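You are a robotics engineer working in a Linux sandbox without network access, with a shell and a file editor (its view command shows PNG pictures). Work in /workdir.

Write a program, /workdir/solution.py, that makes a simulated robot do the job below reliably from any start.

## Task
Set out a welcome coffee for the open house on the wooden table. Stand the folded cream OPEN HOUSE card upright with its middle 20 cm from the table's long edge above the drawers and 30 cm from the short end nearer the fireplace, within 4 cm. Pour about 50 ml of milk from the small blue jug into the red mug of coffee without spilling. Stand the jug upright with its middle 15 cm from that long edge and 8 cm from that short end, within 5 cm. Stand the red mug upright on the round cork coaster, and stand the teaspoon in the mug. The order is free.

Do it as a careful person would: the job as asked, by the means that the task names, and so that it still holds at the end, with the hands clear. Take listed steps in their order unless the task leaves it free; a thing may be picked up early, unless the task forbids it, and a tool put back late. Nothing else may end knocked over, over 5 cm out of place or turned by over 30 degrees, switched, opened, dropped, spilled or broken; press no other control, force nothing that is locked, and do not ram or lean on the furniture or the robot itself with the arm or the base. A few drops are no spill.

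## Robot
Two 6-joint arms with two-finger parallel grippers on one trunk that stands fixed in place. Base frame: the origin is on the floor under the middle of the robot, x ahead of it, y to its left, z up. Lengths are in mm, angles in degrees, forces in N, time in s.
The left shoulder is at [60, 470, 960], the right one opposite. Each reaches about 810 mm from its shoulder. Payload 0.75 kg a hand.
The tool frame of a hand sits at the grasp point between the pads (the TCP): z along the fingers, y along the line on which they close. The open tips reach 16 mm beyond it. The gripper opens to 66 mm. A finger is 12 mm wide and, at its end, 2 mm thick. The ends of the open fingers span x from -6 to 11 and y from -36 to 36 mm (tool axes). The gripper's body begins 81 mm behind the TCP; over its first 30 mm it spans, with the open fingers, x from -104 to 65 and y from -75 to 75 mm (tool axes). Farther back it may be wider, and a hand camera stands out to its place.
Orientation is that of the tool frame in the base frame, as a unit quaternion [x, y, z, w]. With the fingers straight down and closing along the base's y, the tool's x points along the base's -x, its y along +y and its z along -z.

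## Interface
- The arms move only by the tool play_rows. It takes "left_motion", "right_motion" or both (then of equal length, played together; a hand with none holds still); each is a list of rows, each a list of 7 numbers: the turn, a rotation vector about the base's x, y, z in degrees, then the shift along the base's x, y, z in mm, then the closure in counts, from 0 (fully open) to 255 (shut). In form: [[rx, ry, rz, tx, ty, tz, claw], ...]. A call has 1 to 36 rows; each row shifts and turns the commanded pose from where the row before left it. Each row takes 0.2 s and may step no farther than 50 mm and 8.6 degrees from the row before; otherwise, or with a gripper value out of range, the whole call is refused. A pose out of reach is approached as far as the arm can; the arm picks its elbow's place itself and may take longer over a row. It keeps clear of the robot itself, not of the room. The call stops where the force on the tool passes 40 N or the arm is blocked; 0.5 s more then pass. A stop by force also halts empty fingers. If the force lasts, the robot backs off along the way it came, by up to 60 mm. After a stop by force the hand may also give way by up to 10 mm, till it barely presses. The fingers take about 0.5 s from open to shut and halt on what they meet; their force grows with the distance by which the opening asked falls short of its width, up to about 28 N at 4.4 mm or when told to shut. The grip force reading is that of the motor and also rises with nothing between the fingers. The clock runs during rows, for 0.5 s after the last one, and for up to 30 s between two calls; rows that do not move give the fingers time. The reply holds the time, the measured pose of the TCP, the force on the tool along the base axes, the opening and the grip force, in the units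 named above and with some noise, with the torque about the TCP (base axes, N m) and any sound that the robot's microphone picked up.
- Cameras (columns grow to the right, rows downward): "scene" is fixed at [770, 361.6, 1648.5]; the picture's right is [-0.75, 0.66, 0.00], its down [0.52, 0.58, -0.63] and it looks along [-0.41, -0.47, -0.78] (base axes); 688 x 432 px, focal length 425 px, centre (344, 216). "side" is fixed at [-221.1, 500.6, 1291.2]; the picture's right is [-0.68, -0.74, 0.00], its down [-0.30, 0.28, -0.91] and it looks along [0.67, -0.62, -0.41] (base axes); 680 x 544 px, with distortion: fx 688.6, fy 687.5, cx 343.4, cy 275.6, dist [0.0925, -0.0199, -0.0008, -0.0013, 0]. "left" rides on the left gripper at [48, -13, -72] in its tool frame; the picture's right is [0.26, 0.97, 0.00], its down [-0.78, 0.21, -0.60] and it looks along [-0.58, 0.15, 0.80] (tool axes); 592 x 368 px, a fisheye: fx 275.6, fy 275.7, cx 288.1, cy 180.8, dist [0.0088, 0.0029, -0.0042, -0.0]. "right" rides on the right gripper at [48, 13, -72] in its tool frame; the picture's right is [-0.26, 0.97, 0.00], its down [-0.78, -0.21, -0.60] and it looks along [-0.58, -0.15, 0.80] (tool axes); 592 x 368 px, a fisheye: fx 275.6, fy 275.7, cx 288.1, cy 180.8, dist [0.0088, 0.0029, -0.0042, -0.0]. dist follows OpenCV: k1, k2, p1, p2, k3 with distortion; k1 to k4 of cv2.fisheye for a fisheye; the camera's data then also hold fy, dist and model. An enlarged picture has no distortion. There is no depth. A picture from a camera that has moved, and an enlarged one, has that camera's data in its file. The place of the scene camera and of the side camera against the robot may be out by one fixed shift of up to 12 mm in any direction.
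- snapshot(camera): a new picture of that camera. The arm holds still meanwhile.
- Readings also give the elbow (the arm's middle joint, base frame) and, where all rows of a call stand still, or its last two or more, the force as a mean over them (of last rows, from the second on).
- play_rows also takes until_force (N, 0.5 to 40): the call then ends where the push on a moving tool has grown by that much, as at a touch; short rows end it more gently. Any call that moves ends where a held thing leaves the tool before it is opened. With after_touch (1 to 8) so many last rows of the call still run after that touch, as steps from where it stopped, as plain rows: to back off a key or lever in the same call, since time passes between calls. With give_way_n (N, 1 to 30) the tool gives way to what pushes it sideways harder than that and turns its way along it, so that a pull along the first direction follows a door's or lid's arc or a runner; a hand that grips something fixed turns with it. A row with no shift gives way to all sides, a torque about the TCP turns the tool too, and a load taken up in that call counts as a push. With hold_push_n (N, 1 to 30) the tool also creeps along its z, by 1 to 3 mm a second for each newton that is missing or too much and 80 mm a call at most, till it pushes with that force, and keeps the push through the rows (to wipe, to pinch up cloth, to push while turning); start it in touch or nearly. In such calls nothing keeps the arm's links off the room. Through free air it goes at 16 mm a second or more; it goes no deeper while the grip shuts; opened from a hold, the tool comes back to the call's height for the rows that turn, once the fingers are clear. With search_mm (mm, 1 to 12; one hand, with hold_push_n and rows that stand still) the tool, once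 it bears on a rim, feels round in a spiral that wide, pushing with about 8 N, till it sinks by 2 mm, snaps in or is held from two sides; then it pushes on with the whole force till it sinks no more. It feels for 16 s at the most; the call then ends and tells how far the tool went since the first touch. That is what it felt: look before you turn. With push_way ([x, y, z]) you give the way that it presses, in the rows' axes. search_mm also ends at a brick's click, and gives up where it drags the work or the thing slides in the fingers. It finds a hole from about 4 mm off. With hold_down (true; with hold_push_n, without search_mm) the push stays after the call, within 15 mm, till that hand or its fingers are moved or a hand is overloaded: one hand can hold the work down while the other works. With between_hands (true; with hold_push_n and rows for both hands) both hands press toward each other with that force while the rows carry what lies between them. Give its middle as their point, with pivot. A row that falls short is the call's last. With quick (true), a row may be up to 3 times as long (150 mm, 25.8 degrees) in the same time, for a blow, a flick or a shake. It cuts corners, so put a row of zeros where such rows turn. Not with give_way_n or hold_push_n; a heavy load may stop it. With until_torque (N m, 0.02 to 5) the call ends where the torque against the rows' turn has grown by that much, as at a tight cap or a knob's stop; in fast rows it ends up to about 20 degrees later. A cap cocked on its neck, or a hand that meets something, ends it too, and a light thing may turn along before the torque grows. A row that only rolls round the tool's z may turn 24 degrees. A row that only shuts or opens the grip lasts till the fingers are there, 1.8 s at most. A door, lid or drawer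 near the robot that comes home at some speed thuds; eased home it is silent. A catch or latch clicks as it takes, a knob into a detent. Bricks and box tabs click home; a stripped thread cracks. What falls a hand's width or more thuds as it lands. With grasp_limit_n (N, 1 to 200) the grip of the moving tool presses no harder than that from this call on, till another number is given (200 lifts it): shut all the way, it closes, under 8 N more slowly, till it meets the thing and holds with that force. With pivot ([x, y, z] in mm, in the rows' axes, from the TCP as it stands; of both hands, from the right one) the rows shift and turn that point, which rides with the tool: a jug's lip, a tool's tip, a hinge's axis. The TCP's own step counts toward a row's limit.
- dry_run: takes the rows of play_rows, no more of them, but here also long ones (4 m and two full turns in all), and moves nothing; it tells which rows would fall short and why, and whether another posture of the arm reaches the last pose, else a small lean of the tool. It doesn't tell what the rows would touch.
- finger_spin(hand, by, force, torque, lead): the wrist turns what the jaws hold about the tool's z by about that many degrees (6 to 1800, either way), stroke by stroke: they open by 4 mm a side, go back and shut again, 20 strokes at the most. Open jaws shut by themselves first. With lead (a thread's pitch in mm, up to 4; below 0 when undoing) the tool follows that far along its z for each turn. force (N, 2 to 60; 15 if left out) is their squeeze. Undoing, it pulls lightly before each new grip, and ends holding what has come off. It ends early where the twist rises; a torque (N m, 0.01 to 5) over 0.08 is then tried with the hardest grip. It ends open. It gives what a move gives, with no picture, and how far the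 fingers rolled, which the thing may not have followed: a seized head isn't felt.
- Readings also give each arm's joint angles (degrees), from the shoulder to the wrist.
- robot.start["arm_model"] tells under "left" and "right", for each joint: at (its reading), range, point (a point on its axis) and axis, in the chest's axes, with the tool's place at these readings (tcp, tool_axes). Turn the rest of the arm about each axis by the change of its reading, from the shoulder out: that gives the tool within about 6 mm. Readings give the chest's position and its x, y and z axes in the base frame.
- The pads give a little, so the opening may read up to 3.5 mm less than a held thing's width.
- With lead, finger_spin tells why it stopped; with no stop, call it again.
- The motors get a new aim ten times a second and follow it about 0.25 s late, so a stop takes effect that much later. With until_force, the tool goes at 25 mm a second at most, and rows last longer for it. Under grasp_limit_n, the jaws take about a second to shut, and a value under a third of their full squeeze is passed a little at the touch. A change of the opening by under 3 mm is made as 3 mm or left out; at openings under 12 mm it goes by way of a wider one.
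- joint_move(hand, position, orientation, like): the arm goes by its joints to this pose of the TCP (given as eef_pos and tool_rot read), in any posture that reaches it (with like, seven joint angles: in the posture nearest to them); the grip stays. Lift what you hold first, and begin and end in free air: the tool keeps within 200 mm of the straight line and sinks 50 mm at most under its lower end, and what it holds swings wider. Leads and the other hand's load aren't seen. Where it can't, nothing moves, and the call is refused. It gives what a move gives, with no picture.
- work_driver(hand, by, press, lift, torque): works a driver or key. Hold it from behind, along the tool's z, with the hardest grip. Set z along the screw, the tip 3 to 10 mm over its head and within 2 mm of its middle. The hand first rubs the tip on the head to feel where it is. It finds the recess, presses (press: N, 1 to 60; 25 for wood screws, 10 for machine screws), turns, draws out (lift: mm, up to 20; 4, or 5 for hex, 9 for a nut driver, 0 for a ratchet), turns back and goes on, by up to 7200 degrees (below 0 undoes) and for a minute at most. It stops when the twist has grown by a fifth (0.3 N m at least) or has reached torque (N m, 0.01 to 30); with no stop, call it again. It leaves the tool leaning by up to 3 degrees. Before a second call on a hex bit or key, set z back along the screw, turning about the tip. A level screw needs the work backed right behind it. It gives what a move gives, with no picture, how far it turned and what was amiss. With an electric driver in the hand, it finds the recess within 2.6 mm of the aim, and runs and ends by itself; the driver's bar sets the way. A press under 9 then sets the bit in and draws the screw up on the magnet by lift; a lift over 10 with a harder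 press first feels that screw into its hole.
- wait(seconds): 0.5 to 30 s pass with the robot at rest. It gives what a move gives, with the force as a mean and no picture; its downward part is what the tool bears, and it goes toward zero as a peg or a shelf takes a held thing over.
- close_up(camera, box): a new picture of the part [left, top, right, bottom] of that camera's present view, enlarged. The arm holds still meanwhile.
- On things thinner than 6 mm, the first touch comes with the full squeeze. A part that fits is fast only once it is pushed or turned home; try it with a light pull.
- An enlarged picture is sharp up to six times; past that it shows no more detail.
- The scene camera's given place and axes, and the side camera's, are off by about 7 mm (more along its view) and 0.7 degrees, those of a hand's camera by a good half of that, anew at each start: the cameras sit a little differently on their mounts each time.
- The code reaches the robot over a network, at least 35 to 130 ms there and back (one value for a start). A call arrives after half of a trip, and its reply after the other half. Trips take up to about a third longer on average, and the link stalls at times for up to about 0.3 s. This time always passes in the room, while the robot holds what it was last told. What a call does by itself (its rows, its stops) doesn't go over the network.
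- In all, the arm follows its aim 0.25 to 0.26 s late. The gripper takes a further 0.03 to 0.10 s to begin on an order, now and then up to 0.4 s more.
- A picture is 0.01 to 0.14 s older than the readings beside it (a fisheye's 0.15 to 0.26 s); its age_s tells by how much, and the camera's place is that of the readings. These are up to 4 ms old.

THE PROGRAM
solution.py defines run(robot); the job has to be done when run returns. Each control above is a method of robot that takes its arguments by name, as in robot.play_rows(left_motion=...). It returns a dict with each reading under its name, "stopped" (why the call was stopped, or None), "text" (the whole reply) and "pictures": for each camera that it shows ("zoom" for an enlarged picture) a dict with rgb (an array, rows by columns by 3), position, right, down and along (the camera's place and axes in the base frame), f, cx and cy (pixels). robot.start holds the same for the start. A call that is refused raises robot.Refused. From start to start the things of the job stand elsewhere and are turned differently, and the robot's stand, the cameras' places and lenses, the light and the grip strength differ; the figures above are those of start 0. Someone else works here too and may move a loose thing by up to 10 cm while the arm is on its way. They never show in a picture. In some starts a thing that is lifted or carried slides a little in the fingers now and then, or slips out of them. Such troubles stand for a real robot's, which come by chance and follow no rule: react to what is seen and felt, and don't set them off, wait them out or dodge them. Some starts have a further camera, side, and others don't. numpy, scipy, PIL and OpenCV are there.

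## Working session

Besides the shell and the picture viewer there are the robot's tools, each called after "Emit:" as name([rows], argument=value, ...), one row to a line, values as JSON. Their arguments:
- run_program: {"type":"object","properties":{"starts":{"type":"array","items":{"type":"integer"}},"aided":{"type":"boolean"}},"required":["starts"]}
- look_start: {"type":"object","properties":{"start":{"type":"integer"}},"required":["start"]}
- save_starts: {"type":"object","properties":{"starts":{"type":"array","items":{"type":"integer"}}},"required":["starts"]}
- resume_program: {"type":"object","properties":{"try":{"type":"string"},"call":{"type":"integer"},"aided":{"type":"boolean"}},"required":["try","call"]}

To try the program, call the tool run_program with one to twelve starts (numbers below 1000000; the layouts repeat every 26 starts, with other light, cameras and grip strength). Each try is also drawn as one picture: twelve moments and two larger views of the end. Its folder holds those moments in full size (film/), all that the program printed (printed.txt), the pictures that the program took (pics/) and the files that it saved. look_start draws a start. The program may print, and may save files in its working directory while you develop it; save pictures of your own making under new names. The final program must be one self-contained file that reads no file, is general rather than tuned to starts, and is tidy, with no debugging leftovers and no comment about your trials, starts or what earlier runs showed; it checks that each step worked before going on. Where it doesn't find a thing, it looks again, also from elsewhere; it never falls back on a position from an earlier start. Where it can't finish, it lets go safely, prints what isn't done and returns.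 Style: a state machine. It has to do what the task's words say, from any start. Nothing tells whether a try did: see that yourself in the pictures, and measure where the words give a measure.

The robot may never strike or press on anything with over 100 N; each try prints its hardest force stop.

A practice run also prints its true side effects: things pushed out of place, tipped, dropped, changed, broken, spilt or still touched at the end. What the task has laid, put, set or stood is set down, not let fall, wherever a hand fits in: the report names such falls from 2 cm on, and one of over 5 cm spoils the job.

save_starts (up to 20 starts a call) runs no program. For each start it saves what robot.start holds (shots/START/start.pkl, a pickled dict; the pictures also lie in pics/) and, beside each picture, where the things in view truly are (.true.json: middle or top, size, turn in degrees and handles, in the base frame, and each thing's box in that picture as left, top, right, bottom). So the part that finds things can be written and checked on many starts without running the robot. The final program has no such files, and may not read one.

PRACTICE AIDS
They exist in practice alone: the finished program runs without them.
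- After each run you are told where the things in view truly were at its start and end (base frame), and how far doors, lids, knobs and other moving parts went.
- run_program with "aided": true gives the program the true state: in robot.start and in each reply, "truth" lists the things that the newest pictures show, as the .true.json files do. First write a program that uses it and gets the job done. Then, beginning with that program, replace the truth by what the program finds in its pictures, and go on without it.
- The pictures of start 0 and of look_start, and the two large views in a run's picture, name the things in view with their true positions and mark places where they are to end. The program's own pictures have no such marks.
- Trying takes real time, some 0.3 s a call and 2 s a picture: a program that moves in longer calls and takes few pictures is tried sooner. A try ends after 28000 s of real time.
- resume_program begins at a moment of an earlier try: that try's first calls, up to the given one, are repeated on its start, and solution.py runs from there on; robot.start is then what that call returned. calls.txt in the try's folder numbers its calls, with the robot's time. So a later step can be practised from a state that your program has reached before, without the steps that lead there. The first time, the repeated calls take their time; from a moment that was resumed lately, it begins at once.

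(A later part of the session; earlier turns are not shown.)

```bash
cd /workdir; cat src/25_belief.py src/30_vision.py
```

```text
# ----------------------------------------------------------------------------
# Estimation. Cameras, joints and things each have six numbers that are fitted together.
# ----------------------------------------------------------------------------

class Placed:
    """A pose under estimation: a guess, relative to a parent if there is one, and its correction."""

    def __init__(self, guess, parent=None):
        self.put(guess, parent)

    def put(self, guess, parent=None):
        self.guess, self.parent, self.value = guess, parent, np.zeros(6)

    @property
    def local(self):
        return self.guess @ pose(rot(self.value[:3]), self.value[3:])

    @property
    def T(self):
        return self.local if self.parent is None else self.parent.T @ self.local

    @property
    def at(self):
        return self.T[:3, 3]

    def rides_on(self, other):
        return self is other or isinstance(self.parent, Placed) and self.parent.rides_on(other)

    def lever(self):
        """The twist about the base's origin for one unit of each number of the correction."""
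        T = self.T
        R = T[:3, :3]
        return np.block([[R, 0 * R], [np.radians(np.cross(T[:3, 3], R.T).T), R]])


class Joints:
    """An arm's joint readings, with the offsets between them and the true angles as the correction."""

    parent = None

    def __init__(self, kinematics):
        self.kinematics, self.read, self.value = kinematics, np.zeros(6), np.zeros(6)

    @property
    def T(self):
        return self.kinematics.tool(self.read + self.value)

    def lever(self):
        return self.kinematics.jacobian(self.read + self.value, np.zeros(3))


class Belief:
    """The joint Gaussian distribution of the corrections."""

    def __init__(self):
        self.blocks, self.mean, self.cov = [], np.zeros(0), np.zeros((0, 0))

    def dismiss(self, block):
        keep = np.repeat([b is not block for b in self.blocks], 6).astype(bool)
        self.blocks = [b for b in self.blocks if b is not block]
        self.mean, self.cov = self.mean[keep], self.cov[keep][:, keep]

    def admit(self, block, spread):
        """Estimate a block afresh, with these standard deviations about its present value."""
        self.dismiss(block)
        self.blocks.append(block)
        self.mean, self.cov = np.r_[self.mean, block.value], block_diag(self.cov, np.diag(np.square(spread)))

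    @property
    def values(self):
        return np.concatenate([b.value for b in self.blocks])

    def assume(self, values):
        for block, value in zip(self.blocks, values.reshape(-1, 6)):
            block.value = value.copy()

    def lever(self, placed):
        L = np.zeros((6, len(self.blocks), 6))
        while placed is not None:
            if placed in self.blocks:
                L[:, self.blocks.index(placed)] = placed.lever()
            placed = placed.parent
        return L.reshape(6, -1)


# ----------------------------------------------------------------------------
# Vision: outlines of the shapes are laid over the pictures and fitted to edges.
# ----------------------------------------------------------------------------

class Thing(Placed):
    def __init__(self, shape, guess, parent=None):
        super().__init__(guess, parent)
        self.shape = shape

    def place(self, T, parent):
        self.put(inv(parent.T) @ T, parent)

    @property
    def yaw(self):
        return bearing(self.T[:3, 0])

    def gap(self, points):
        return self.shape.gap(apply(inv(self.T), points))

    def hides(self, points, eye):
        """Which of the points lie behind this thing."""
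        back = inv(self.T)
        p, eye = apply(back, points), apply(back, eye)
        way = unit(eye - p)
        nearest = ((self.shape.middle - p) * way).sum(-1, keepdims=True)
        depth = np.clip(nearest + np.linspace(-1, 1, 15) * self.shape.extent, 4, np.linalg.norm(eye - p, axis=-1)[:, None])
        return self.shape.bulk(p[:, None] + way[:, None] * depth[..., None]).min(1, initial=99) < 0.5

    def outline(self, eye, parts=None):
        """Each part with the points and outward normals of its visible outline."""
        T = self.T
        local = apply(inv(T), eye)
        for part in parts or self.shape.parts:
            p, n = part.outline(local)
            depth = np.arange(-90, 91, 6.0) if isinstance(part, Skin) else np.arange(6, 91, 6.0)
            ray = (p + 1.5 * n)[:, None] + unit(local - p)[:, None] * depth[:, None]
            keep = self.shape.bulk(ray).min(1) > (0 if isinstance(part, Skin) else -2)
            if keep.any():
                yield part, apply(T, p[keep]), n[keep] @ T[:3, :3].T


def camera_pose(data):
    u, _, v = np.linalg.svd(np.column_stack([data["right"], data["down"], data["along"]]))
    return pose(u @ v, data["position"])


class Picture:
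    """A picture, its lens and the estimated place of its camera."""

    def __init__(self, data, camera):
        self.camera = camera
        self.rgb = cv2.GaussianBlur(np.asarray(data["rgb"], np.float32), (0, 0), 0.6)
        self.focal = np.array([data["f"], data.get("fy", data["f"])], float)
        self.centre = np.array([data["cx"], data["cy"]], float)
        self.model, self.dist = data.get("model"), data.get("dist")
        self.free = np.zeros(self.rgb.shape[:2], np.float32)
        self.free[3:-3, 3:-3] = 1
        if self.model == "fisheye":
            v, u = np.indices(self.free.shape)
            self.free[np.hypot(u - self.centre[0], v - self.centre[1]) > 1.08 * self.focal[0]] = 0
        self.tints = {}
        self.refresh()

    def refresh(self):
        self.T = self.camera.T
        self.eye = self.T[:3, 3]

    def project(self, points):
        q = (np.asarray(points, float) - self.eye) @ self.T[:3, :3]
        if self.model == "fisheye":
            r = np.maximum(np.hypot(q[..., 0], q[..., 1]), 1e-9)
            angle = np.arctan2(r, q[..., 2])
            bent = angle * np.polyval([*self.dist[::-1], 1], np.minimum(angle, 1.3) ** 2)
            xy = q[..., :2] * (bent / r)[..., None]
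        else:
            xy = np.clip(q[..., :2] / np.maximum(q[..., 2:], 1e-3), -20, 20)
            if self.model:
                k1, k2, p1, p2, k3 = self.dist
                x, y = xy[..., 0], xy[..., 1]
                r2 = np.minimum(x * x + y * y, 1.0)
                gain = np.polyval([k3, k2, k1, 1], r2)
                xy = np.stack([x * gain + 2 * p1 * x * y + p2 * (r2 + 2 * x * x),
                               y * gain + 2 * p2 * x * y + p1 * (r2 + 2 * y * y)], -1)
        return xy * self.focal + self.centre

    def pixel_size(self, points):
        return np.linalg.norm(np.asarray(points) - self.eye, axis=-1) / self.focal[0]

    def hide(self, clouds):
        """Leave out what lies behind these convex bodies."""
        for cloud in clouds:
            ahead = cloud[(cloud - self.eye) @ self.T[:3, 2] > 10]
            if len(ahead) > 2:
                hull = cv2.convexHull(np.round(self.project(ahead)).astype(np.int32))
                cv2.fillConvexPoly(self.free, hull, 0)
                cv2.polylines(self.free, [hull], True, 0, 5)

    def read(self, layer, pixels):
        """Values of a layer of the picture at an array of pixels."""
        flat = pixels.reshape(-1, 2).astype(np.float32)
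        padded = np.zeros((len(flat) // 1024 + 1, 1024, 2), np.float32)
        padded.reshape(-1, 2)[:len(flat)] = flat
        values = cv2.remap(layer, padded, None, cv2.INTER_LINEAR)
        return values.reshape(-1, *layer.shape[2:])[:len(flat)].reshape(pixels.shape[:-1] + layer.shape[2:])

    def likeness(self, kind, points):
        """The tint at points of the room, and whether they are in view."""
        if kind not in self.tints:
            self.tints[kind] = cv2.GaussianBlur(tint(self.rgb, kind), (0, 0), 0.7)
        pixels = self.project(points)
        return self.read(self.tints[kind], pixels), self.read(self.free, pixels) > 0.99

    def edges(self, kind, points, normals, reach):
        """How far along its normal, within reach (mm), each outline point meets the edge of its colour."""
        size = self.pixel_size(points)
        step = np.maximum(size / 2, reach / 24)[:, None]
        ticks = np.arange(-32, 33)
        pixels = self.project(points[:, None] + normals[:, None] * (step * ticks)[..., None])
        rgb, free = self.read(self.rgb, pixels), self.read(self.free, pixels) > 0.99
        like = tint(rgb, kind)
        offsets = step * ticks[4:-4]
        limit = np.maximum(reach, 2 * size)[:, None]
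        drop = (like[:, :-8] - like[:, 8:]) * (free[:, :-8] & free[:, 8:] & (np.abs(offsets) <= limit))
        rows = np.arange(len(points))
        best = np.argmax(drop * (1 - 0.4 * (offsets / limit) ** 2), axis=1)
        contrast = np.linalg.norm(rgb[:, 2:-6] - rgb[:, 6:-2], axis=-1)
        contrast *= (np.abs(np.arange(57) - best[:, None]) <= 4)
        peak = np.maximum(contrast - 0.65 * contrast.max(1, keepdims=True), 0) + 1e-9
        return (peak * offsets).sum(1) / peak.sum(1), drop[rows, best] > 0.22, free[:, 28] & free[:, 36]


def agreement(picture, thing, twists, parts=None, slack=2.2):
    """How well the outline parts the thing's colour from the ground, with the thing moved by each of
    many twists about the base's origin."""
    total, count = np.zeros(len(twists)), 0
    for part, p, n in thing.outline(picture.eye, parts):
        share = len(p)
        keep = np.linspace(0, share - 1, min(50, share)).astype(int)
        p, n = p[keep], n[keep] * np.maximum(slack, 1.3 * picture.pixel_size(p[keep]))[:, None]
        moved = p + twists[:, None, 3:]
        if twists[:, :3].any():
            moved = moved + np.cross(np.radians(twists[:, None, :3]), p)
        inside, seen_in = picture.likeness(part.kind, moved - n)
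        outside, seen_out = picture.likeness(part.kind, moved + n)
        total += share * ((inside - outside) * (seen_in & seen_out)).mean(1)
        count += share
    return total / max(count, 1)


def slides(radius, step):
    grid = square_grid(radius, step)
    return np.hstack([0 * grid, grid])


def sweep(pictures, shape, start, radius, step=4.0):
    """Slide and turn a shape to where its outline agrees best with the pictures: (score, pose)."""
    tried = slides(radius, step)
    if isinstance(shape, (Vessel, Disc)):
        scores = sum(agreement(p, Thing(shape, start), tried, shape.body, 0.7 * step) for p in pictures)
        start = twisted(start, tried[scores.argmax()])
        tried = slides(2, 2)
    best = -np.inf, None
    for angle in np.arange(0, shape.turns or 1, shape.turn_step):
        trial = Thing(shape, start @ pose(rot_z(angle)))
        scores = sum(agreement(p, trial, tried) for p in pictures)
        if scores.max() > best[0]:
            best = scores.max(), twisted(trial.T, tried[scores.argmax()])
    return best


def search(pictures, shape, around, radius, tries=4):
    """The likeliest place of a shape on the level through `around`: (score, pose)."""
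    step = 4.0
    spots = square_grid(radius, step) + around
    side = math.isqrt(len(spots))
    blobs = np.zeros((side, side), np.float32)
    for picture in pictures:
        like, seen = picture.likeness(shape.kind, spots + shape.middle)
        like = (like * seen).reshape(side, side)
        sigma = 0.55 * shape.radius / step
        blobs += cv2.GaussianBlur(like, (0, 0), sigma) - cv2.GaussianBlur(like, (0, 0), 2.2 * sigma)
    peaks = np.flatnonzero((blobs == cv2.dilate(blobs, np.ones((9, 9)))) & (blobs > 0.03))
    found = [sweep(pictures, shape, pose(None, spots[k]), shape.blob_error)
             for k in peaks[np.argsort(-blobs.ravel()[peaks])][:tries]]
    return max(found, key=lambda f: f[0], default=(0.0, None))


def align(belief, picture, things, cov):
    """Try places for a camera that is known only roughly (cov: of its twist), and take the one that agrees best."""
    cov = cov + 1e-6 * np.eye(6)
    random = np.random.default_rng(0)
    best, root = np.zeros(6), np.linalg.cholesky(cov)
    picture.refresh()
    for scale, count in ((1.3, 1200), (0.6, 400), (0.3, 300), (0.15, 200)):
        twists = np.vstack([best, best + scale * random.standard_normal((count, 6)) @ root.T])
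        scores = sum(agreement(picture, t, -twists, slack=1.5 + 2.5 * scale) for t in things)
        scores -= 0.008 * (np.linalg.solve(root, twists.T) ** 2).sum(0)
        best = twists[scores.argmax()]
    own = picture.camera
    while own not in belief.blocks:
        own = own.parent
    own.value = own.value + np.linalg.solve(own.lever(), best)
    picture.refresh()


def adjust(belief, pictures, things, reaches=(7, 5, 3.5, 2.5, 1.8, 1.5), blockers=()):
    """Fit the belief's values to the edges in the pictures. Returns the covariance after the fit and,
    by thing, picture and part, the shares of the outline that met an edge and that were in view."""
    prior = np.linalg.inv(belief.cov)
    for reach in reaches:
        shares = [np.zeros((len(pictures), len(thing.shape.parts), 2)) for thing in things]
        found = [(np.zeros((0, len(prior))), *np.zeros((3, 0)))]
        levers = [belief.lever(thing) for thing in things]
        for i, picture in enumerate(pictures):
            picture.refresh()
            own = belief.lever(picture.camera)
            for j, thing in enumerate(things):
                outline = list(thing.outline(picture.eye))
                whole = sum(len(p) for _, p, _ in outline)
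                for part, p, n in outline:
                    count = max(len(p), 15)
                    keep = picture.read(picture.free, picture.project(p)) > 0.99
                    for other in blockers:
                        if other is not thing and keep.any():
                            keep[keep] = ~other.hides(p[keep], picture.eye)
                    if not keep.any():
                        continue
                    p, n = p[keep], n[keep]
                    offset, met, seen = picture.edges(part.kind, p, n, reach)
                    sigma = np.hypot(0.5 * picture.pixel_size(p), 0.35)
                    close = met & seen & (np.abs(offset) < 2.5 * sigma)
                    shares[j][i, thing.shape.parts.index(part)] = close.sum() / count, seen.sum() / count
                    rows = np.hstack([np.radians(np.cross(p, n)), n])[met] @ (levers[j] - own)
                    found.append((rows, offset[met], sigma[met], np.full(met.sum(), min(1.0, 50 / whole))))
        A, want, sigma, weight = map(np.concatenate, zip(*found))
        step = np.zeros(len(prior))
        for scale in (0.8 * reach, 0.5 * reach, 0.3 * reach, 0.25 * reach):
            w = weight / sigma ** 2 / (1 + ((A @ step - want) / np.maximum(scale, 1.3 * sigma)) ** 2) ** 2
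            cov = np.linalg.inv(prior + A.T @ (A * w[:, None]))
            step = cov @ (prior @ (belief.mean - belief.values) + A.T @ (w * want))
        belief.assume(belief.values + step)
    for picture in pictures:
        picture.refresh()
    return (cov + cov.T) / 2, shares


def find_corner(pictures, inside, blockers):
    """The corner of the table on the robot's side of the points `inside`, from the edges that the pictures
    agree on at the table's height. Returns (score, pose): x runs from the long edge inward, y outward along
    the long edge."""
    step, centre = 3.0, np.r_[inside.mean(0)[:2], TABLE_Z]
    grid = square_grid(540, step) + centre
    side = math.isqrt(len(grid))
    maps = []
    for picture in pictures:
        pixels = picture.project(grid)
        seen = (picture.read(picture.free, pixels) > 0.99) & (picture.pixel_size(grid) < 3.5)
        for thing in blockers:
            shadow = apply(thing.T, thing.shape.cloud)
            share = (picture.eye[2] - TABLE_Z) / np.maximum(picture.eye[2] - shadow[:, 2:], 10)
            shadow = (picture.eye + (shadow - picture.eye) * share - grid[0])[:, :2] / step
            seen &= cv2.fillConvexPoly(np.ones((side, side), np.uint8), cv2.convexHull(shadow.astype(np.int32)), 0).ravel() > 0
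        colour = np.log(picture.read(picture.rgb, pixels) + 15)
        maps.append(np.column_stack([colour, seen]).astype(np.float32).reshape(side, side, 4))
    best, middle = (0.0, None), (side - 1) / 2
    outward = bearing(centre)
    for yaw in np.arange(outward - 70, outward + 70, 1.5):
        sums = np.zeros((2, 2, side, side), np.float32)
        for flat in maps:
            turned = cv2.warpAffine(flat, cv2.getRotationMatrix2D((middle, middle), yaw, 1), (side, side))
            for k, run in enumerate(((1, 13), (13, 1))):
                smooth = cv2.blur(turned, run)
                a, b = np.roll(smooth, 1, 1 - k), np.roll(smooth, -1, 1 - k)
                seen = np.minimum(a[..., 3], b[..., 3]) > 0.995
                sums[k] += np.minimum(np.abs(a - b)[..., :3].max(-1) / 0.3, 1) * seen, seen
        edge = sums[:, 0] / (sums[:, 1] + 0.7)
        long_edge = cv2.boxFilter(edge[0], -1, (1, 170), anchor=(0, 169), borderType=cv2.BORDER_CONSTANT)
        short_edge = cv2.boxFilter(edge[1], -1, (110, 1), anchor=(0, 0), borderType=cv2.BORDER_CONSTANT)
        frame = standing(centre, yaw, TABLE_Z)
        local = apply(inv(frame), inside)
        ticks = (np.arange(side) - middle) * step
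        room_x, room_y = local[:, 0].min() - ticks[None], ticks[:, None] - local[:, 1].max()
        score = (long_edge + short_edge) * ((room_x > 8) & (room_x < 200) & (room_y > 8) & (room_y < 200))
        row, column = np.unravel_index(score.argmax(), score.shape)
        if score.max() > best[0]:
            best = score.max(), frame @ pose(None, [ticks[column], ticks[row], 0])
    return best
```

```bash
cd /workdir; cat src/40_arm.py src/45_motion.py src/50_room.py
```

```text
# ----------------------------------------------------------------------------
# The arm: kinematics and body.
# ----------------------------------------------------------------------------

FULL_OPENING = 66.0
FLANGE = np.array([[0, 0, 1], [0, 1, 0], [-1, 0, 0.0]])


def box_points(x, y, z, spacing=16.0):
    ticks = [np.linspace(a, b, int((b - a) / spacing) + 2) for a, b in (x, y, z)]
    grid = np.stack(np.meshgrid(*ticks, indexing="ij"), -1)
    on_face = np.ones(grid.shape[:3], bool)
    on_face[1:-1, 1:-1, 1:-1] = False
    return grid[on_face]


# A finger, from its tip back: z, least and greatest x, least and greatest distance from its pad.
FINGER = np.array(FINGER_SECTIONS, float)
PALM = [box_points((-28, 32), (-75, 75), (-111, -81)), box_points((36, 65), (-25, 25), (-92, -66)),
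        box_points((-104, -30), (-25, 25), (-140, -85)), box_points((-35, 30), (-30, 30), (-235, -111), 25)]


def finger_corners(side, opening, sections=FINGER):
    return np.array([[[x0, y0, z], [x1, y0, z], [x1, y1, z], [x0, y1, z]]
                     for z, x0, x1, y0, y1 in sections]) * [1, side, 1] + [0, side * opening / 2, 0]


def finger_points(opening):
    rails = [finger_corners(side, opening)[:, k] for side in (1, -1) for k in range(4)]
    return np.vstack([polyline(rail, 7.0) for rail in rails])


class FingerTips:
    """The ends of the two fingers, as the hand's own camera sees them."""

    def __init__(self, opening):
        self.parts = [Wedge(finger_corners(side, opening, FINGER[:2]).reshape(-1, 3)) for side in (1, -1)]

    def bulk(self, p):
        return np.full(p.shape[:-1], 99.0)


class Wedge:
    """A convex body between four front and four back corners; its back has no outline."""

    kind = "dark"

    def __init__(self, corners):
        self.corners = corners

    def outline(self, eye):
        view = self.corners - eye
        flat = view @ tool_axes(view.mean(0), np.array([1.0, 0, 0]))
        hull = cv2.convexHull((flat[:, :2] / flat[:, 2:]).astype(np.float32), returnPoints=False).ravel()
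        points, normals = [], []
        for a, b in zip(hull, np.roll(hull, -1)):
            if min(a, b) < 4:
                line = polyline(self.corners[[a, b]], 1.0)
                line = (line[1:] + line[:-1]) / 2
                n = unit(np.cross(view[a], view[b]))
                points.append(line)
                normals.append(np.tile(-np.sign(n @ view.mean(0)) * n, (len(line), 1)))
        return np.vstack(points), np.vstack(normals)


class Kinematics:
    """A six-joint arm with a spherical wrist, measured from the robot's own model of itself."""

    JOINTS = [0, 1, 3, 4, 5, 6]

    def __init__(self, model, chest):
        at, axis, point = (np.array(model[k])[self.JOINTS] for k in ("at", "axis", "point"))
        self.low, self.high = np.array(model["range"])[self.JOINTS].T
        self.shoulder = np.round(chest) + point[1]
        self.upper, self.fore = length(point[2] - point[1]), length(point[4] - point[2])
        self.hand = length(model["tcp"] - point[4])
        self.crook = math.degrees(math.acos((point[2] - point[1])[2] / self.upper)) - at[1]
        if (point[2] - point[1])[:2] @ (point[4] - point[1])[:2] < 0:
            self.crook = -self.crook - 2 * at[1]
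        mirror = np.sign(axis[0, 2])
        self.signs = np.array([mirror, 1, 1, mirror, 1, mirror])

    def chain(self, q):
        """The tool's pose, and a point on and the axis of each joint."""
        a = q * self.signs
        waist = rot_z(a[0])
        elbow = self.shoulder + waist @ rot_y(a[1] + self.crook)[:, 2] * self.upper
        fore = waist @ rot_y(a[1] + a[2] - 90)
        wrist = elbow + fore[:, 0] * self.fore
        bent = fore @ rot_x(a[3]) @ rot_y(a[4])
        tool = pose(bent @ rot_x(a[5]) @ FLANGE, wrist + bent[:, 0] * self.hand)
        points = np.array([self.shoulder, self.shoulder, elbow, wrist, wrist, wrist])
        axes = np.array([UP, waist[:, 1], waist[:, 1], fore[:, 0], bent[:, 1], bent[:, 0]]) * self.signs[:, None]
        return tool, points, axes

    def tool(self, q):
        return self.chain(q)[0]

    def jacobian(self, q, point):
        """The twist about a point of the hand for one degree of each joint."""
        _, points, axes = self.chain(q)
        return np.vstack([axes.T, np.radians(np.cross(axes, point - points)).T])

    def solve(self, T):
        """The joint angles for a tool pose, with the elbow up and the wrist bent down; None if there are none."""
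        R = T[:3, :3] @ FLANGE.T
        x, y, z = T[:3, 3] - self.hand * R[:, 0] - self.shoulder
        cosine = (x * x + y * y + z * z - self.upper ** 2 - self.fore ** 2) / (2 * self.upper * self.fore)
        if abs(cosine) > 0.999:
            return None
        bend = math.acos(cosine)
        raised = math.atan2(math.hypot(x, y), z) - math.atan2(self.fore * math.sin(bend), self.upper + self.fore * cosine)
        arm = [bearing((x, y)), math.degrees(raised) - self.crook, math.degrees(bend) + self.crook]
        M = (rot_z(arm[0]) @ rot_y(arm[1] + arm[2] - 90)).T @ R
        wrist = [math.atan2(M[1, 0], -M[2, 0]), math.acos(min(1, max(-1, M[0, 0]))), math.atan2(M[0, 1], M[0, 2])]
        return np.r_[arm, np.degrees(wrist)] * self.signs

    def leeway(self, q):
        """How many degrees the joints are from their limits, a stretched elbow and a straight wrist."""
        return min((q - self.low).min(), (self.high - q).min(), q[2] - self.crook - 10, q[4] - 8)

    def bodies(self, T, q, opening):
        """The arm as convex clouds of points: the fingers first."""
        points = self.chain(q)[1]
        parts = [finger_corners(side, opening).reshape(-1, 3) for side in (1, -1)] + PALM
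        cube = box_points(*[(-30, 30)] * 3, 99)
        links = [np.vstack([points[a] + cube, points[b] + cube]) for a, b in ((2, 3), (1, 2))]
        return [apply(T, part) for part in parts] + links


class Trouble(Exception):
    """A step did not work out."""


# How far the command runs ahead of each joint while it turns in its positive and its negative direction.
LEAD = np.array([[0.2, 0.9, -0.3, 0.3, 0.4, 0.3], [-0.2, -1.7, -1.2, -0.4, -0.2, -0.3]])


class Arm:
    """One arm, moved along paths of true joint angles in spite of its soft joints."""

    def __init__(self, link, name):
        start = link.robot.start
        self.link, self.name = link, name
        self.kinematics = Kinematics(start["arm_model"][name], start["chest position"])
        self.joints = Joints(self.kinematics)
        self.take_in(start)
        self.hand = Placed(np.eye(4), self.joints)
        self.camera = Placed(inv(self.hand.T) @ camera_pose(start["pictures"][name]), self.hand)
        self.command, self.lead = self.joints.read.copy(), LEAD.copy()
        self.claw, self.load = 255 * (1 - self.opening / FULL_OPENING), None

    def take_in(self, reply):
        self.joints.read = np.array(reply[self.name + "_joint angles"], float)[Kinematics.JOINTS]
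        self.opening = reply[self.name + "_width"]

    @property
    def q(self):
        return self.joints.read + self.joints.value

    def tool(self, q):
        return self.kinematics.tool(q) @ self.hand.local

    def solve(self, T, leeway=0.0):
        q = self.kinematics.solve(T @ inv(self.hand.local))
        return q if q is not None and self.kinematics.leeway(q) > leeway else None

    def straight(self, poses, leeway=0.0, spacing=12.0):
        """The joint path along straight lines through tool poses; None if the arm cannot follow it."""
        path = [self.solve(poses[0], min(leeway, 0))]
        for A, B in zip(poses, poses[1:]):
            twist = twist_between(A, B)
            count = math.ceil(max(length(twist[3:]), 3 * length(twist[:3]), 1) / spacing)
            for k in range(1, count + 1):
                q = self.solve(twisted(A, twist * k / count), leeway)
                if q is None or path[-1] is None or np.abs(q - path[-1]).max() > 2.5 * spacing:
                    return None
                path.append(q)

    def play(self, commands, still=0, **options):
        """Send joint commands, one a row."""
        rows, before = [], self.kinematics.tool(self.command)
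        for command in commands:
            now = self.kinematics.tool(command)
            twist = twist_between(before, now)
            count = math.ceil(max(length(twist[:3]) / 8.4, length(twist[3:]) / 48, 1e-3))
            rows += [[*map(float, twist / count), round(self.claw)]] * count
            before, self.command = now, command
        rows += [[0.0] * 6 + [round(self.claw)]] * still
        for k in range(0, len(rows), 36):
            reply = self.link.call("play_rows", **{self.name + "_motion": rows[k:k + 36]}, **options)
            if reply["stopped"]:
                self.command = self.joints.read.copy()
                raise Trouble(f"the {self.name} arm was stopped: {reply['stopped']}")

    def follow(self, path, speed, learn=True):
        """Go along a joint path at this speed (mm/s), with a gentle start and end."""
        path = np.vstack([self.q, path]) - self.joints.value
        tools = [self.kinematics.tool(q) for q in path]
        steps = [twist_between(A, B) for A, B in zip(tools, tools[1:])]
        run = np.r_[0, np.cumsum([max(length(s[3:]), 4.5 * length(s[:3]), 1e-3) for s in steps])]
        count = math.ceil(run[-1] / (0.2 * speed)) + 2
        pace = np.minimum(np.minimum(np.arange(count), np.arange(count)[::-1]) + 1, 3)
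        marks = np.cumsum(pace) / pace.sum() * run[-1]
        here, ahead, commands = path[0], self.command - path[0], []
        for q in np.stack([np.interp(marks, run, c) for c in path.T], -1):
            ahead = np.clip(ahead + 12 * (q - here), self.lead[1], self.lead[0])
            commands.append(q + ahead)
            here = q
        self.play(commands, still=1)
        if learn and speed <= 80:
            self.learn(ahead == self.lead)

    def learn(self, pulling):
        self.link.log.append((self.name, self.joints.read.copy(), self.command - self.joints.read, pulling.copy(), self.lead.copy(), self.load is not None))
        self.lead = np.where(pulling, self.command - self.joints.read, self.lead)
        least = 0.4 * (LEAD[0] - LEAD[1])
        self.lead[0] = np.where(pulling[1], np.maximum(self.lead[0], self.lead[1] + least), self.lead[0])
        self.lead[1] = np.minimum(self.lead[1], self.lead[0] - least)
        self.lead = np.clip(self.lead, LEAD - 3, LEAD + 3)

    def settle(self, q, within):
        """Correct the joints one by one until the tool is this near (mm) to where they put it."""
        self.link.call("wait", seconds=0.5)
        for _ in range(6):
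            off = q - self.q
            effect = self.kinematics.jacobian(q, self.hand.at) * [[2], [2], [2], [1], [1], [1]]
            wrong = np.linalg.norm(effect, axis=0) * np.abs(off) > 0.45 * within
            if length(effect @ off) < within or not wrong.any():
                break
            pulling = np.array([wrong & (off > 0), wrong & (off < 0)])
            aim = np.where(wrong, q - self.joints.value + (pulling * self.lead).sum(0), self.command)
            self.play([(self.command + aim) / 2, aim], still=1)
            self.learn(pulling)

    def go(self, poses, speed, within=None, learn=True):
        """Move the tool along straight lines through poses."""
        path = self.straight([self.hand.T, *poses], leeway=-6)
        if path is None:
            raise Trouble(f"the {self.name} arm cannot reach along its way")
        self.follow(path[1:], speed, learn)
        if within:
            self.settle(path[-1], within)

    def set_fingers(self, opening, force=200):
        self.claw = 255 * (1 - opening / FULL_OPENING)
        self.play([], still=3, grasp_limit_n=force)


class Link:
    """The connection to the robot; every reply brings the readings of both arms up to date."""

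    def __init__(self, robot):
        self.robot, self.log = robot, []
        self.arms = [Arm(self, name) for name in ("left", "right")]

    def call(self, control, **arguments):
        try:
            reply = getattr(self.robot, control)(**arguments)
        except self.robot.Refused as refusal:
            raise Trouble(f"{control} was refused: {refusal}") from refusal
        for arm in self.arms:
            if arm.name + "_width" in reply:
                arm.take_in(reply)
        self.last = reply
        return reply


# ----------------------------------------------------------------------------
# The room: where things are, kept up to date from all cameras.
# ----------------------------------------------------------------------------

ON_TABLE = [0.05, 0.05, 10, 6, 6, 0.1]
IN_HAND = [3, 3, 3, 3, 3, 3]
SLACK = np.array([0.3, 0.3, 0.3, 1.2, 1.2, 1.2])


class Room:
    def __init__(self, link):
        self.link, self.arms, self.belief = link, link.arms, Belief()
        self.table, self.slab = Placed(np.eye(4)), Thing(Slab(), np.eye(4))
        self.things, self.evidence, self.corner = {}, {}, None
        self.cameras = {arm.name: arm.camera for arm in self.arms}
        self.lenses = link.robot.start["pictures"]
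        self.fixed = [name for name in ("scene", "side") if name in self.lenses]
        for name in self.fixed:
            self.cameras[name] = Placed(camera_pose(self.lenses[name]))
            self.belief.admit(self.cameras[name], [0.6, 0.6, 0.6, 8, 8, 9])
        for arm in self.arms:
            self.belief.admit(arm.joints, [0.8, 1, 1, 2.5, 2.5, 2.5])
            self.belief.admit(arm.camera, [0.3, 0.3, 0.3, 3.5, 3.5, 3.5])

    def riding_on(self, carrier):
        return [t for t in self.things.values() if t.rides_on(carrier)]

    def picture(self, name, focus=None):
        """A picture of a camera, enlarged on the points of focus; None if they are out of its view."""
        camera = self.cameras[name]
        if focus is None:
            data = self.link.call("snapshot", camera=name)["pictures"][name]
        else:
            lens = Picture(self.lenses[name], camera)
            size = np.array(lens.free.shape[::-1])
            pixels = lens.project(focus)
            middle, half = (pixels.max(0) + pixels.min(0)) / 2, np.maximum(np.ptp(pixels, axis=0) / 2 + 6, size / 14)
            box = np.clip([middle - half, middle + half], 0, size).astype(int)
            if (box[1] - box[0]).min() < 24:
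                return None
            data = self.link.call("close_up", camera=name, box=box.ravel().tolist())["pictures"]["zoom"]
        return self.masked(name, data)

    def masked(self, name, data):
        picture = Picture(data, self.cameras[name])
        for arm in self.arms:
            bodies = arm.kinematics.bodies(arm.hand.T, arm.q, arm.opening)
            picture.hide(bodies[:2] if arm.name == name else bodies)
        return picture

    def close_ups(self, things, margin):
        corners = box_points(*[(-margin, margin)] * 2, (0, 1), 999)
        focus = np.vstack([apply(t.T, t.shape.cloud[::3])[:, None] + corners for t in things]).reshape(-1, 3)
        return [p for p in (self.picture(name, focus) for name in self.fixed) if p]

    def calibrate_mount(self, arm, pictures):
        """Find where the hand's camera sits from where it sees the finger tips."""
        tips = Thing(FingerTips(arm.opening), np.eye(4), arm.hand)
        for picture in pictures:
            picture.free[3:-3, 3:-3] = 1
            picture.refresh()
        across = square_grid(11, 1.0) @ arm.camera.T[:3, :3].T
        tried = np.hstack([0 * across, across])
        best = tried[sum(agreement(p, tips, tried, slack=1.0) for p in pictures).argmax()]
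        arm.camera.value = arm.camera.value - np.r_[0, 0, 0, best[3:] @ arm.camera.T[:3, :3]]
        cov, shares = adjust(self.belief, pictures, [tips], (2.5, 2, 1.5, 1, 1))
        self.tipshare = shares[0][..., 0]
        if shares[0][..., 0].max(0).min() < 0.5:
            self.belief.assume(self.belief.mean)
            return False
        self.belief.cov, self.belief.mean = cov, self.belief.values
        return True

    def locate_roughly(self, pictures):
        """Look for the missing things all over the table in front of the robot."""
        for name, shape in SHAPES.items():
            if name not in self.things:
                score, T = search(pictures, shape, np.array([450, 0, TABLE_Z]), 500, tries=6)
                if T is not None:
                    self.things[name] = Thing(shape, T, self.table)

    def fit(self, pictures):
        """Fit everything to the pictures; returns the covariance and the shares by thing."""
        things = list(self.things.values())
        blockers = [t for t in things if t.shape.height > 30] + [self.slab]
        cov, shares = adjust(self.belief, pictures, things, blockers=blockers)
        return cov, dict(zip(self.things, shares))

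    def admit(self, thing):
        thing.put(thing.local, thing.parent)
        self.belief.admit(thing, ON_TABLE if thing.parent is self.table else IN_HAND)

    def observe(self, arms, doubt=0.0):
        """Bring the belief up to date with pictures of these arms' cameras and the fixed ones."""
        self.link.call("wait", seconds=0.5)
        for arm in arms:
            arm.hand.put(np.eye(4), arm.joints)
            self.belief.admit(arm.hand, SLACK if arm.load is None else 2 * SLACK)
        self.belief.admit(self.table, [1e-3, 1e-3, 3, 40, 40, 1e-3])
        for thing in self.things.values():
            self.admit(thing)
        pictures = [self.picture(arm.name) for arm in arms] + self.close_ups(self.things.values(), 25)
        standing_things = [t for t in self.things.values() if t.parent is self.table]
        at_things = np.hstack([np.radians(np.cross(np.eye(3), standing_things[0].at).T), np.eye(3)])
        for picture in pictures:
            L = self.belief.lever(picture.camera)
            cov = L @ self.belief.cov @ L.T
            if np.trace(at_things @ cov @ at_things.T) > 7 ** 2:
                align(self.belief, picture, standing_things, cov + np.diag([0] * 3 + [doubt ** 2] * 3))
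        cov, shares = self.fit(pictures)
        moved = [name for name in shares if self.seek(name, shares[name], pictures)]
        if moved:
            cov, shares = self.fit(pictures)
        self.belief.cov, self.belief.mean = cov, self.belief.values
        self.shares, self.moved = shares, moved
        return pictures

    def seek(self, name, shares, pictures):
        """Search for a thing that isn't seen where it was believed to be; True if it was found elsewhere."""
        thing = self.things[name]
        met, seen = shares.sum(0).T
        if thing.parent is not self.table or (met > 0.4 * seen - 0.1).all():
            return False
        stay = np.zeros((1, 6))
        if met.sum() > 0.4 * seen.sum() and isinstance(thing.shape, Vessel):
            score, T = sweep(pictures, thing.shape, thing.T, 4)
        else:
            pictures = pictures + self.close_ups([thing], 130)
            score, T = search(pictures, thing.shape, thing.at, 200)
        if T is None or score < sum(agreement(p, thing, stay)[0] for p in pictures) + 0.05:
            return False
        thing.place(T, self.table)
        self.admit(thing)
        return True
```

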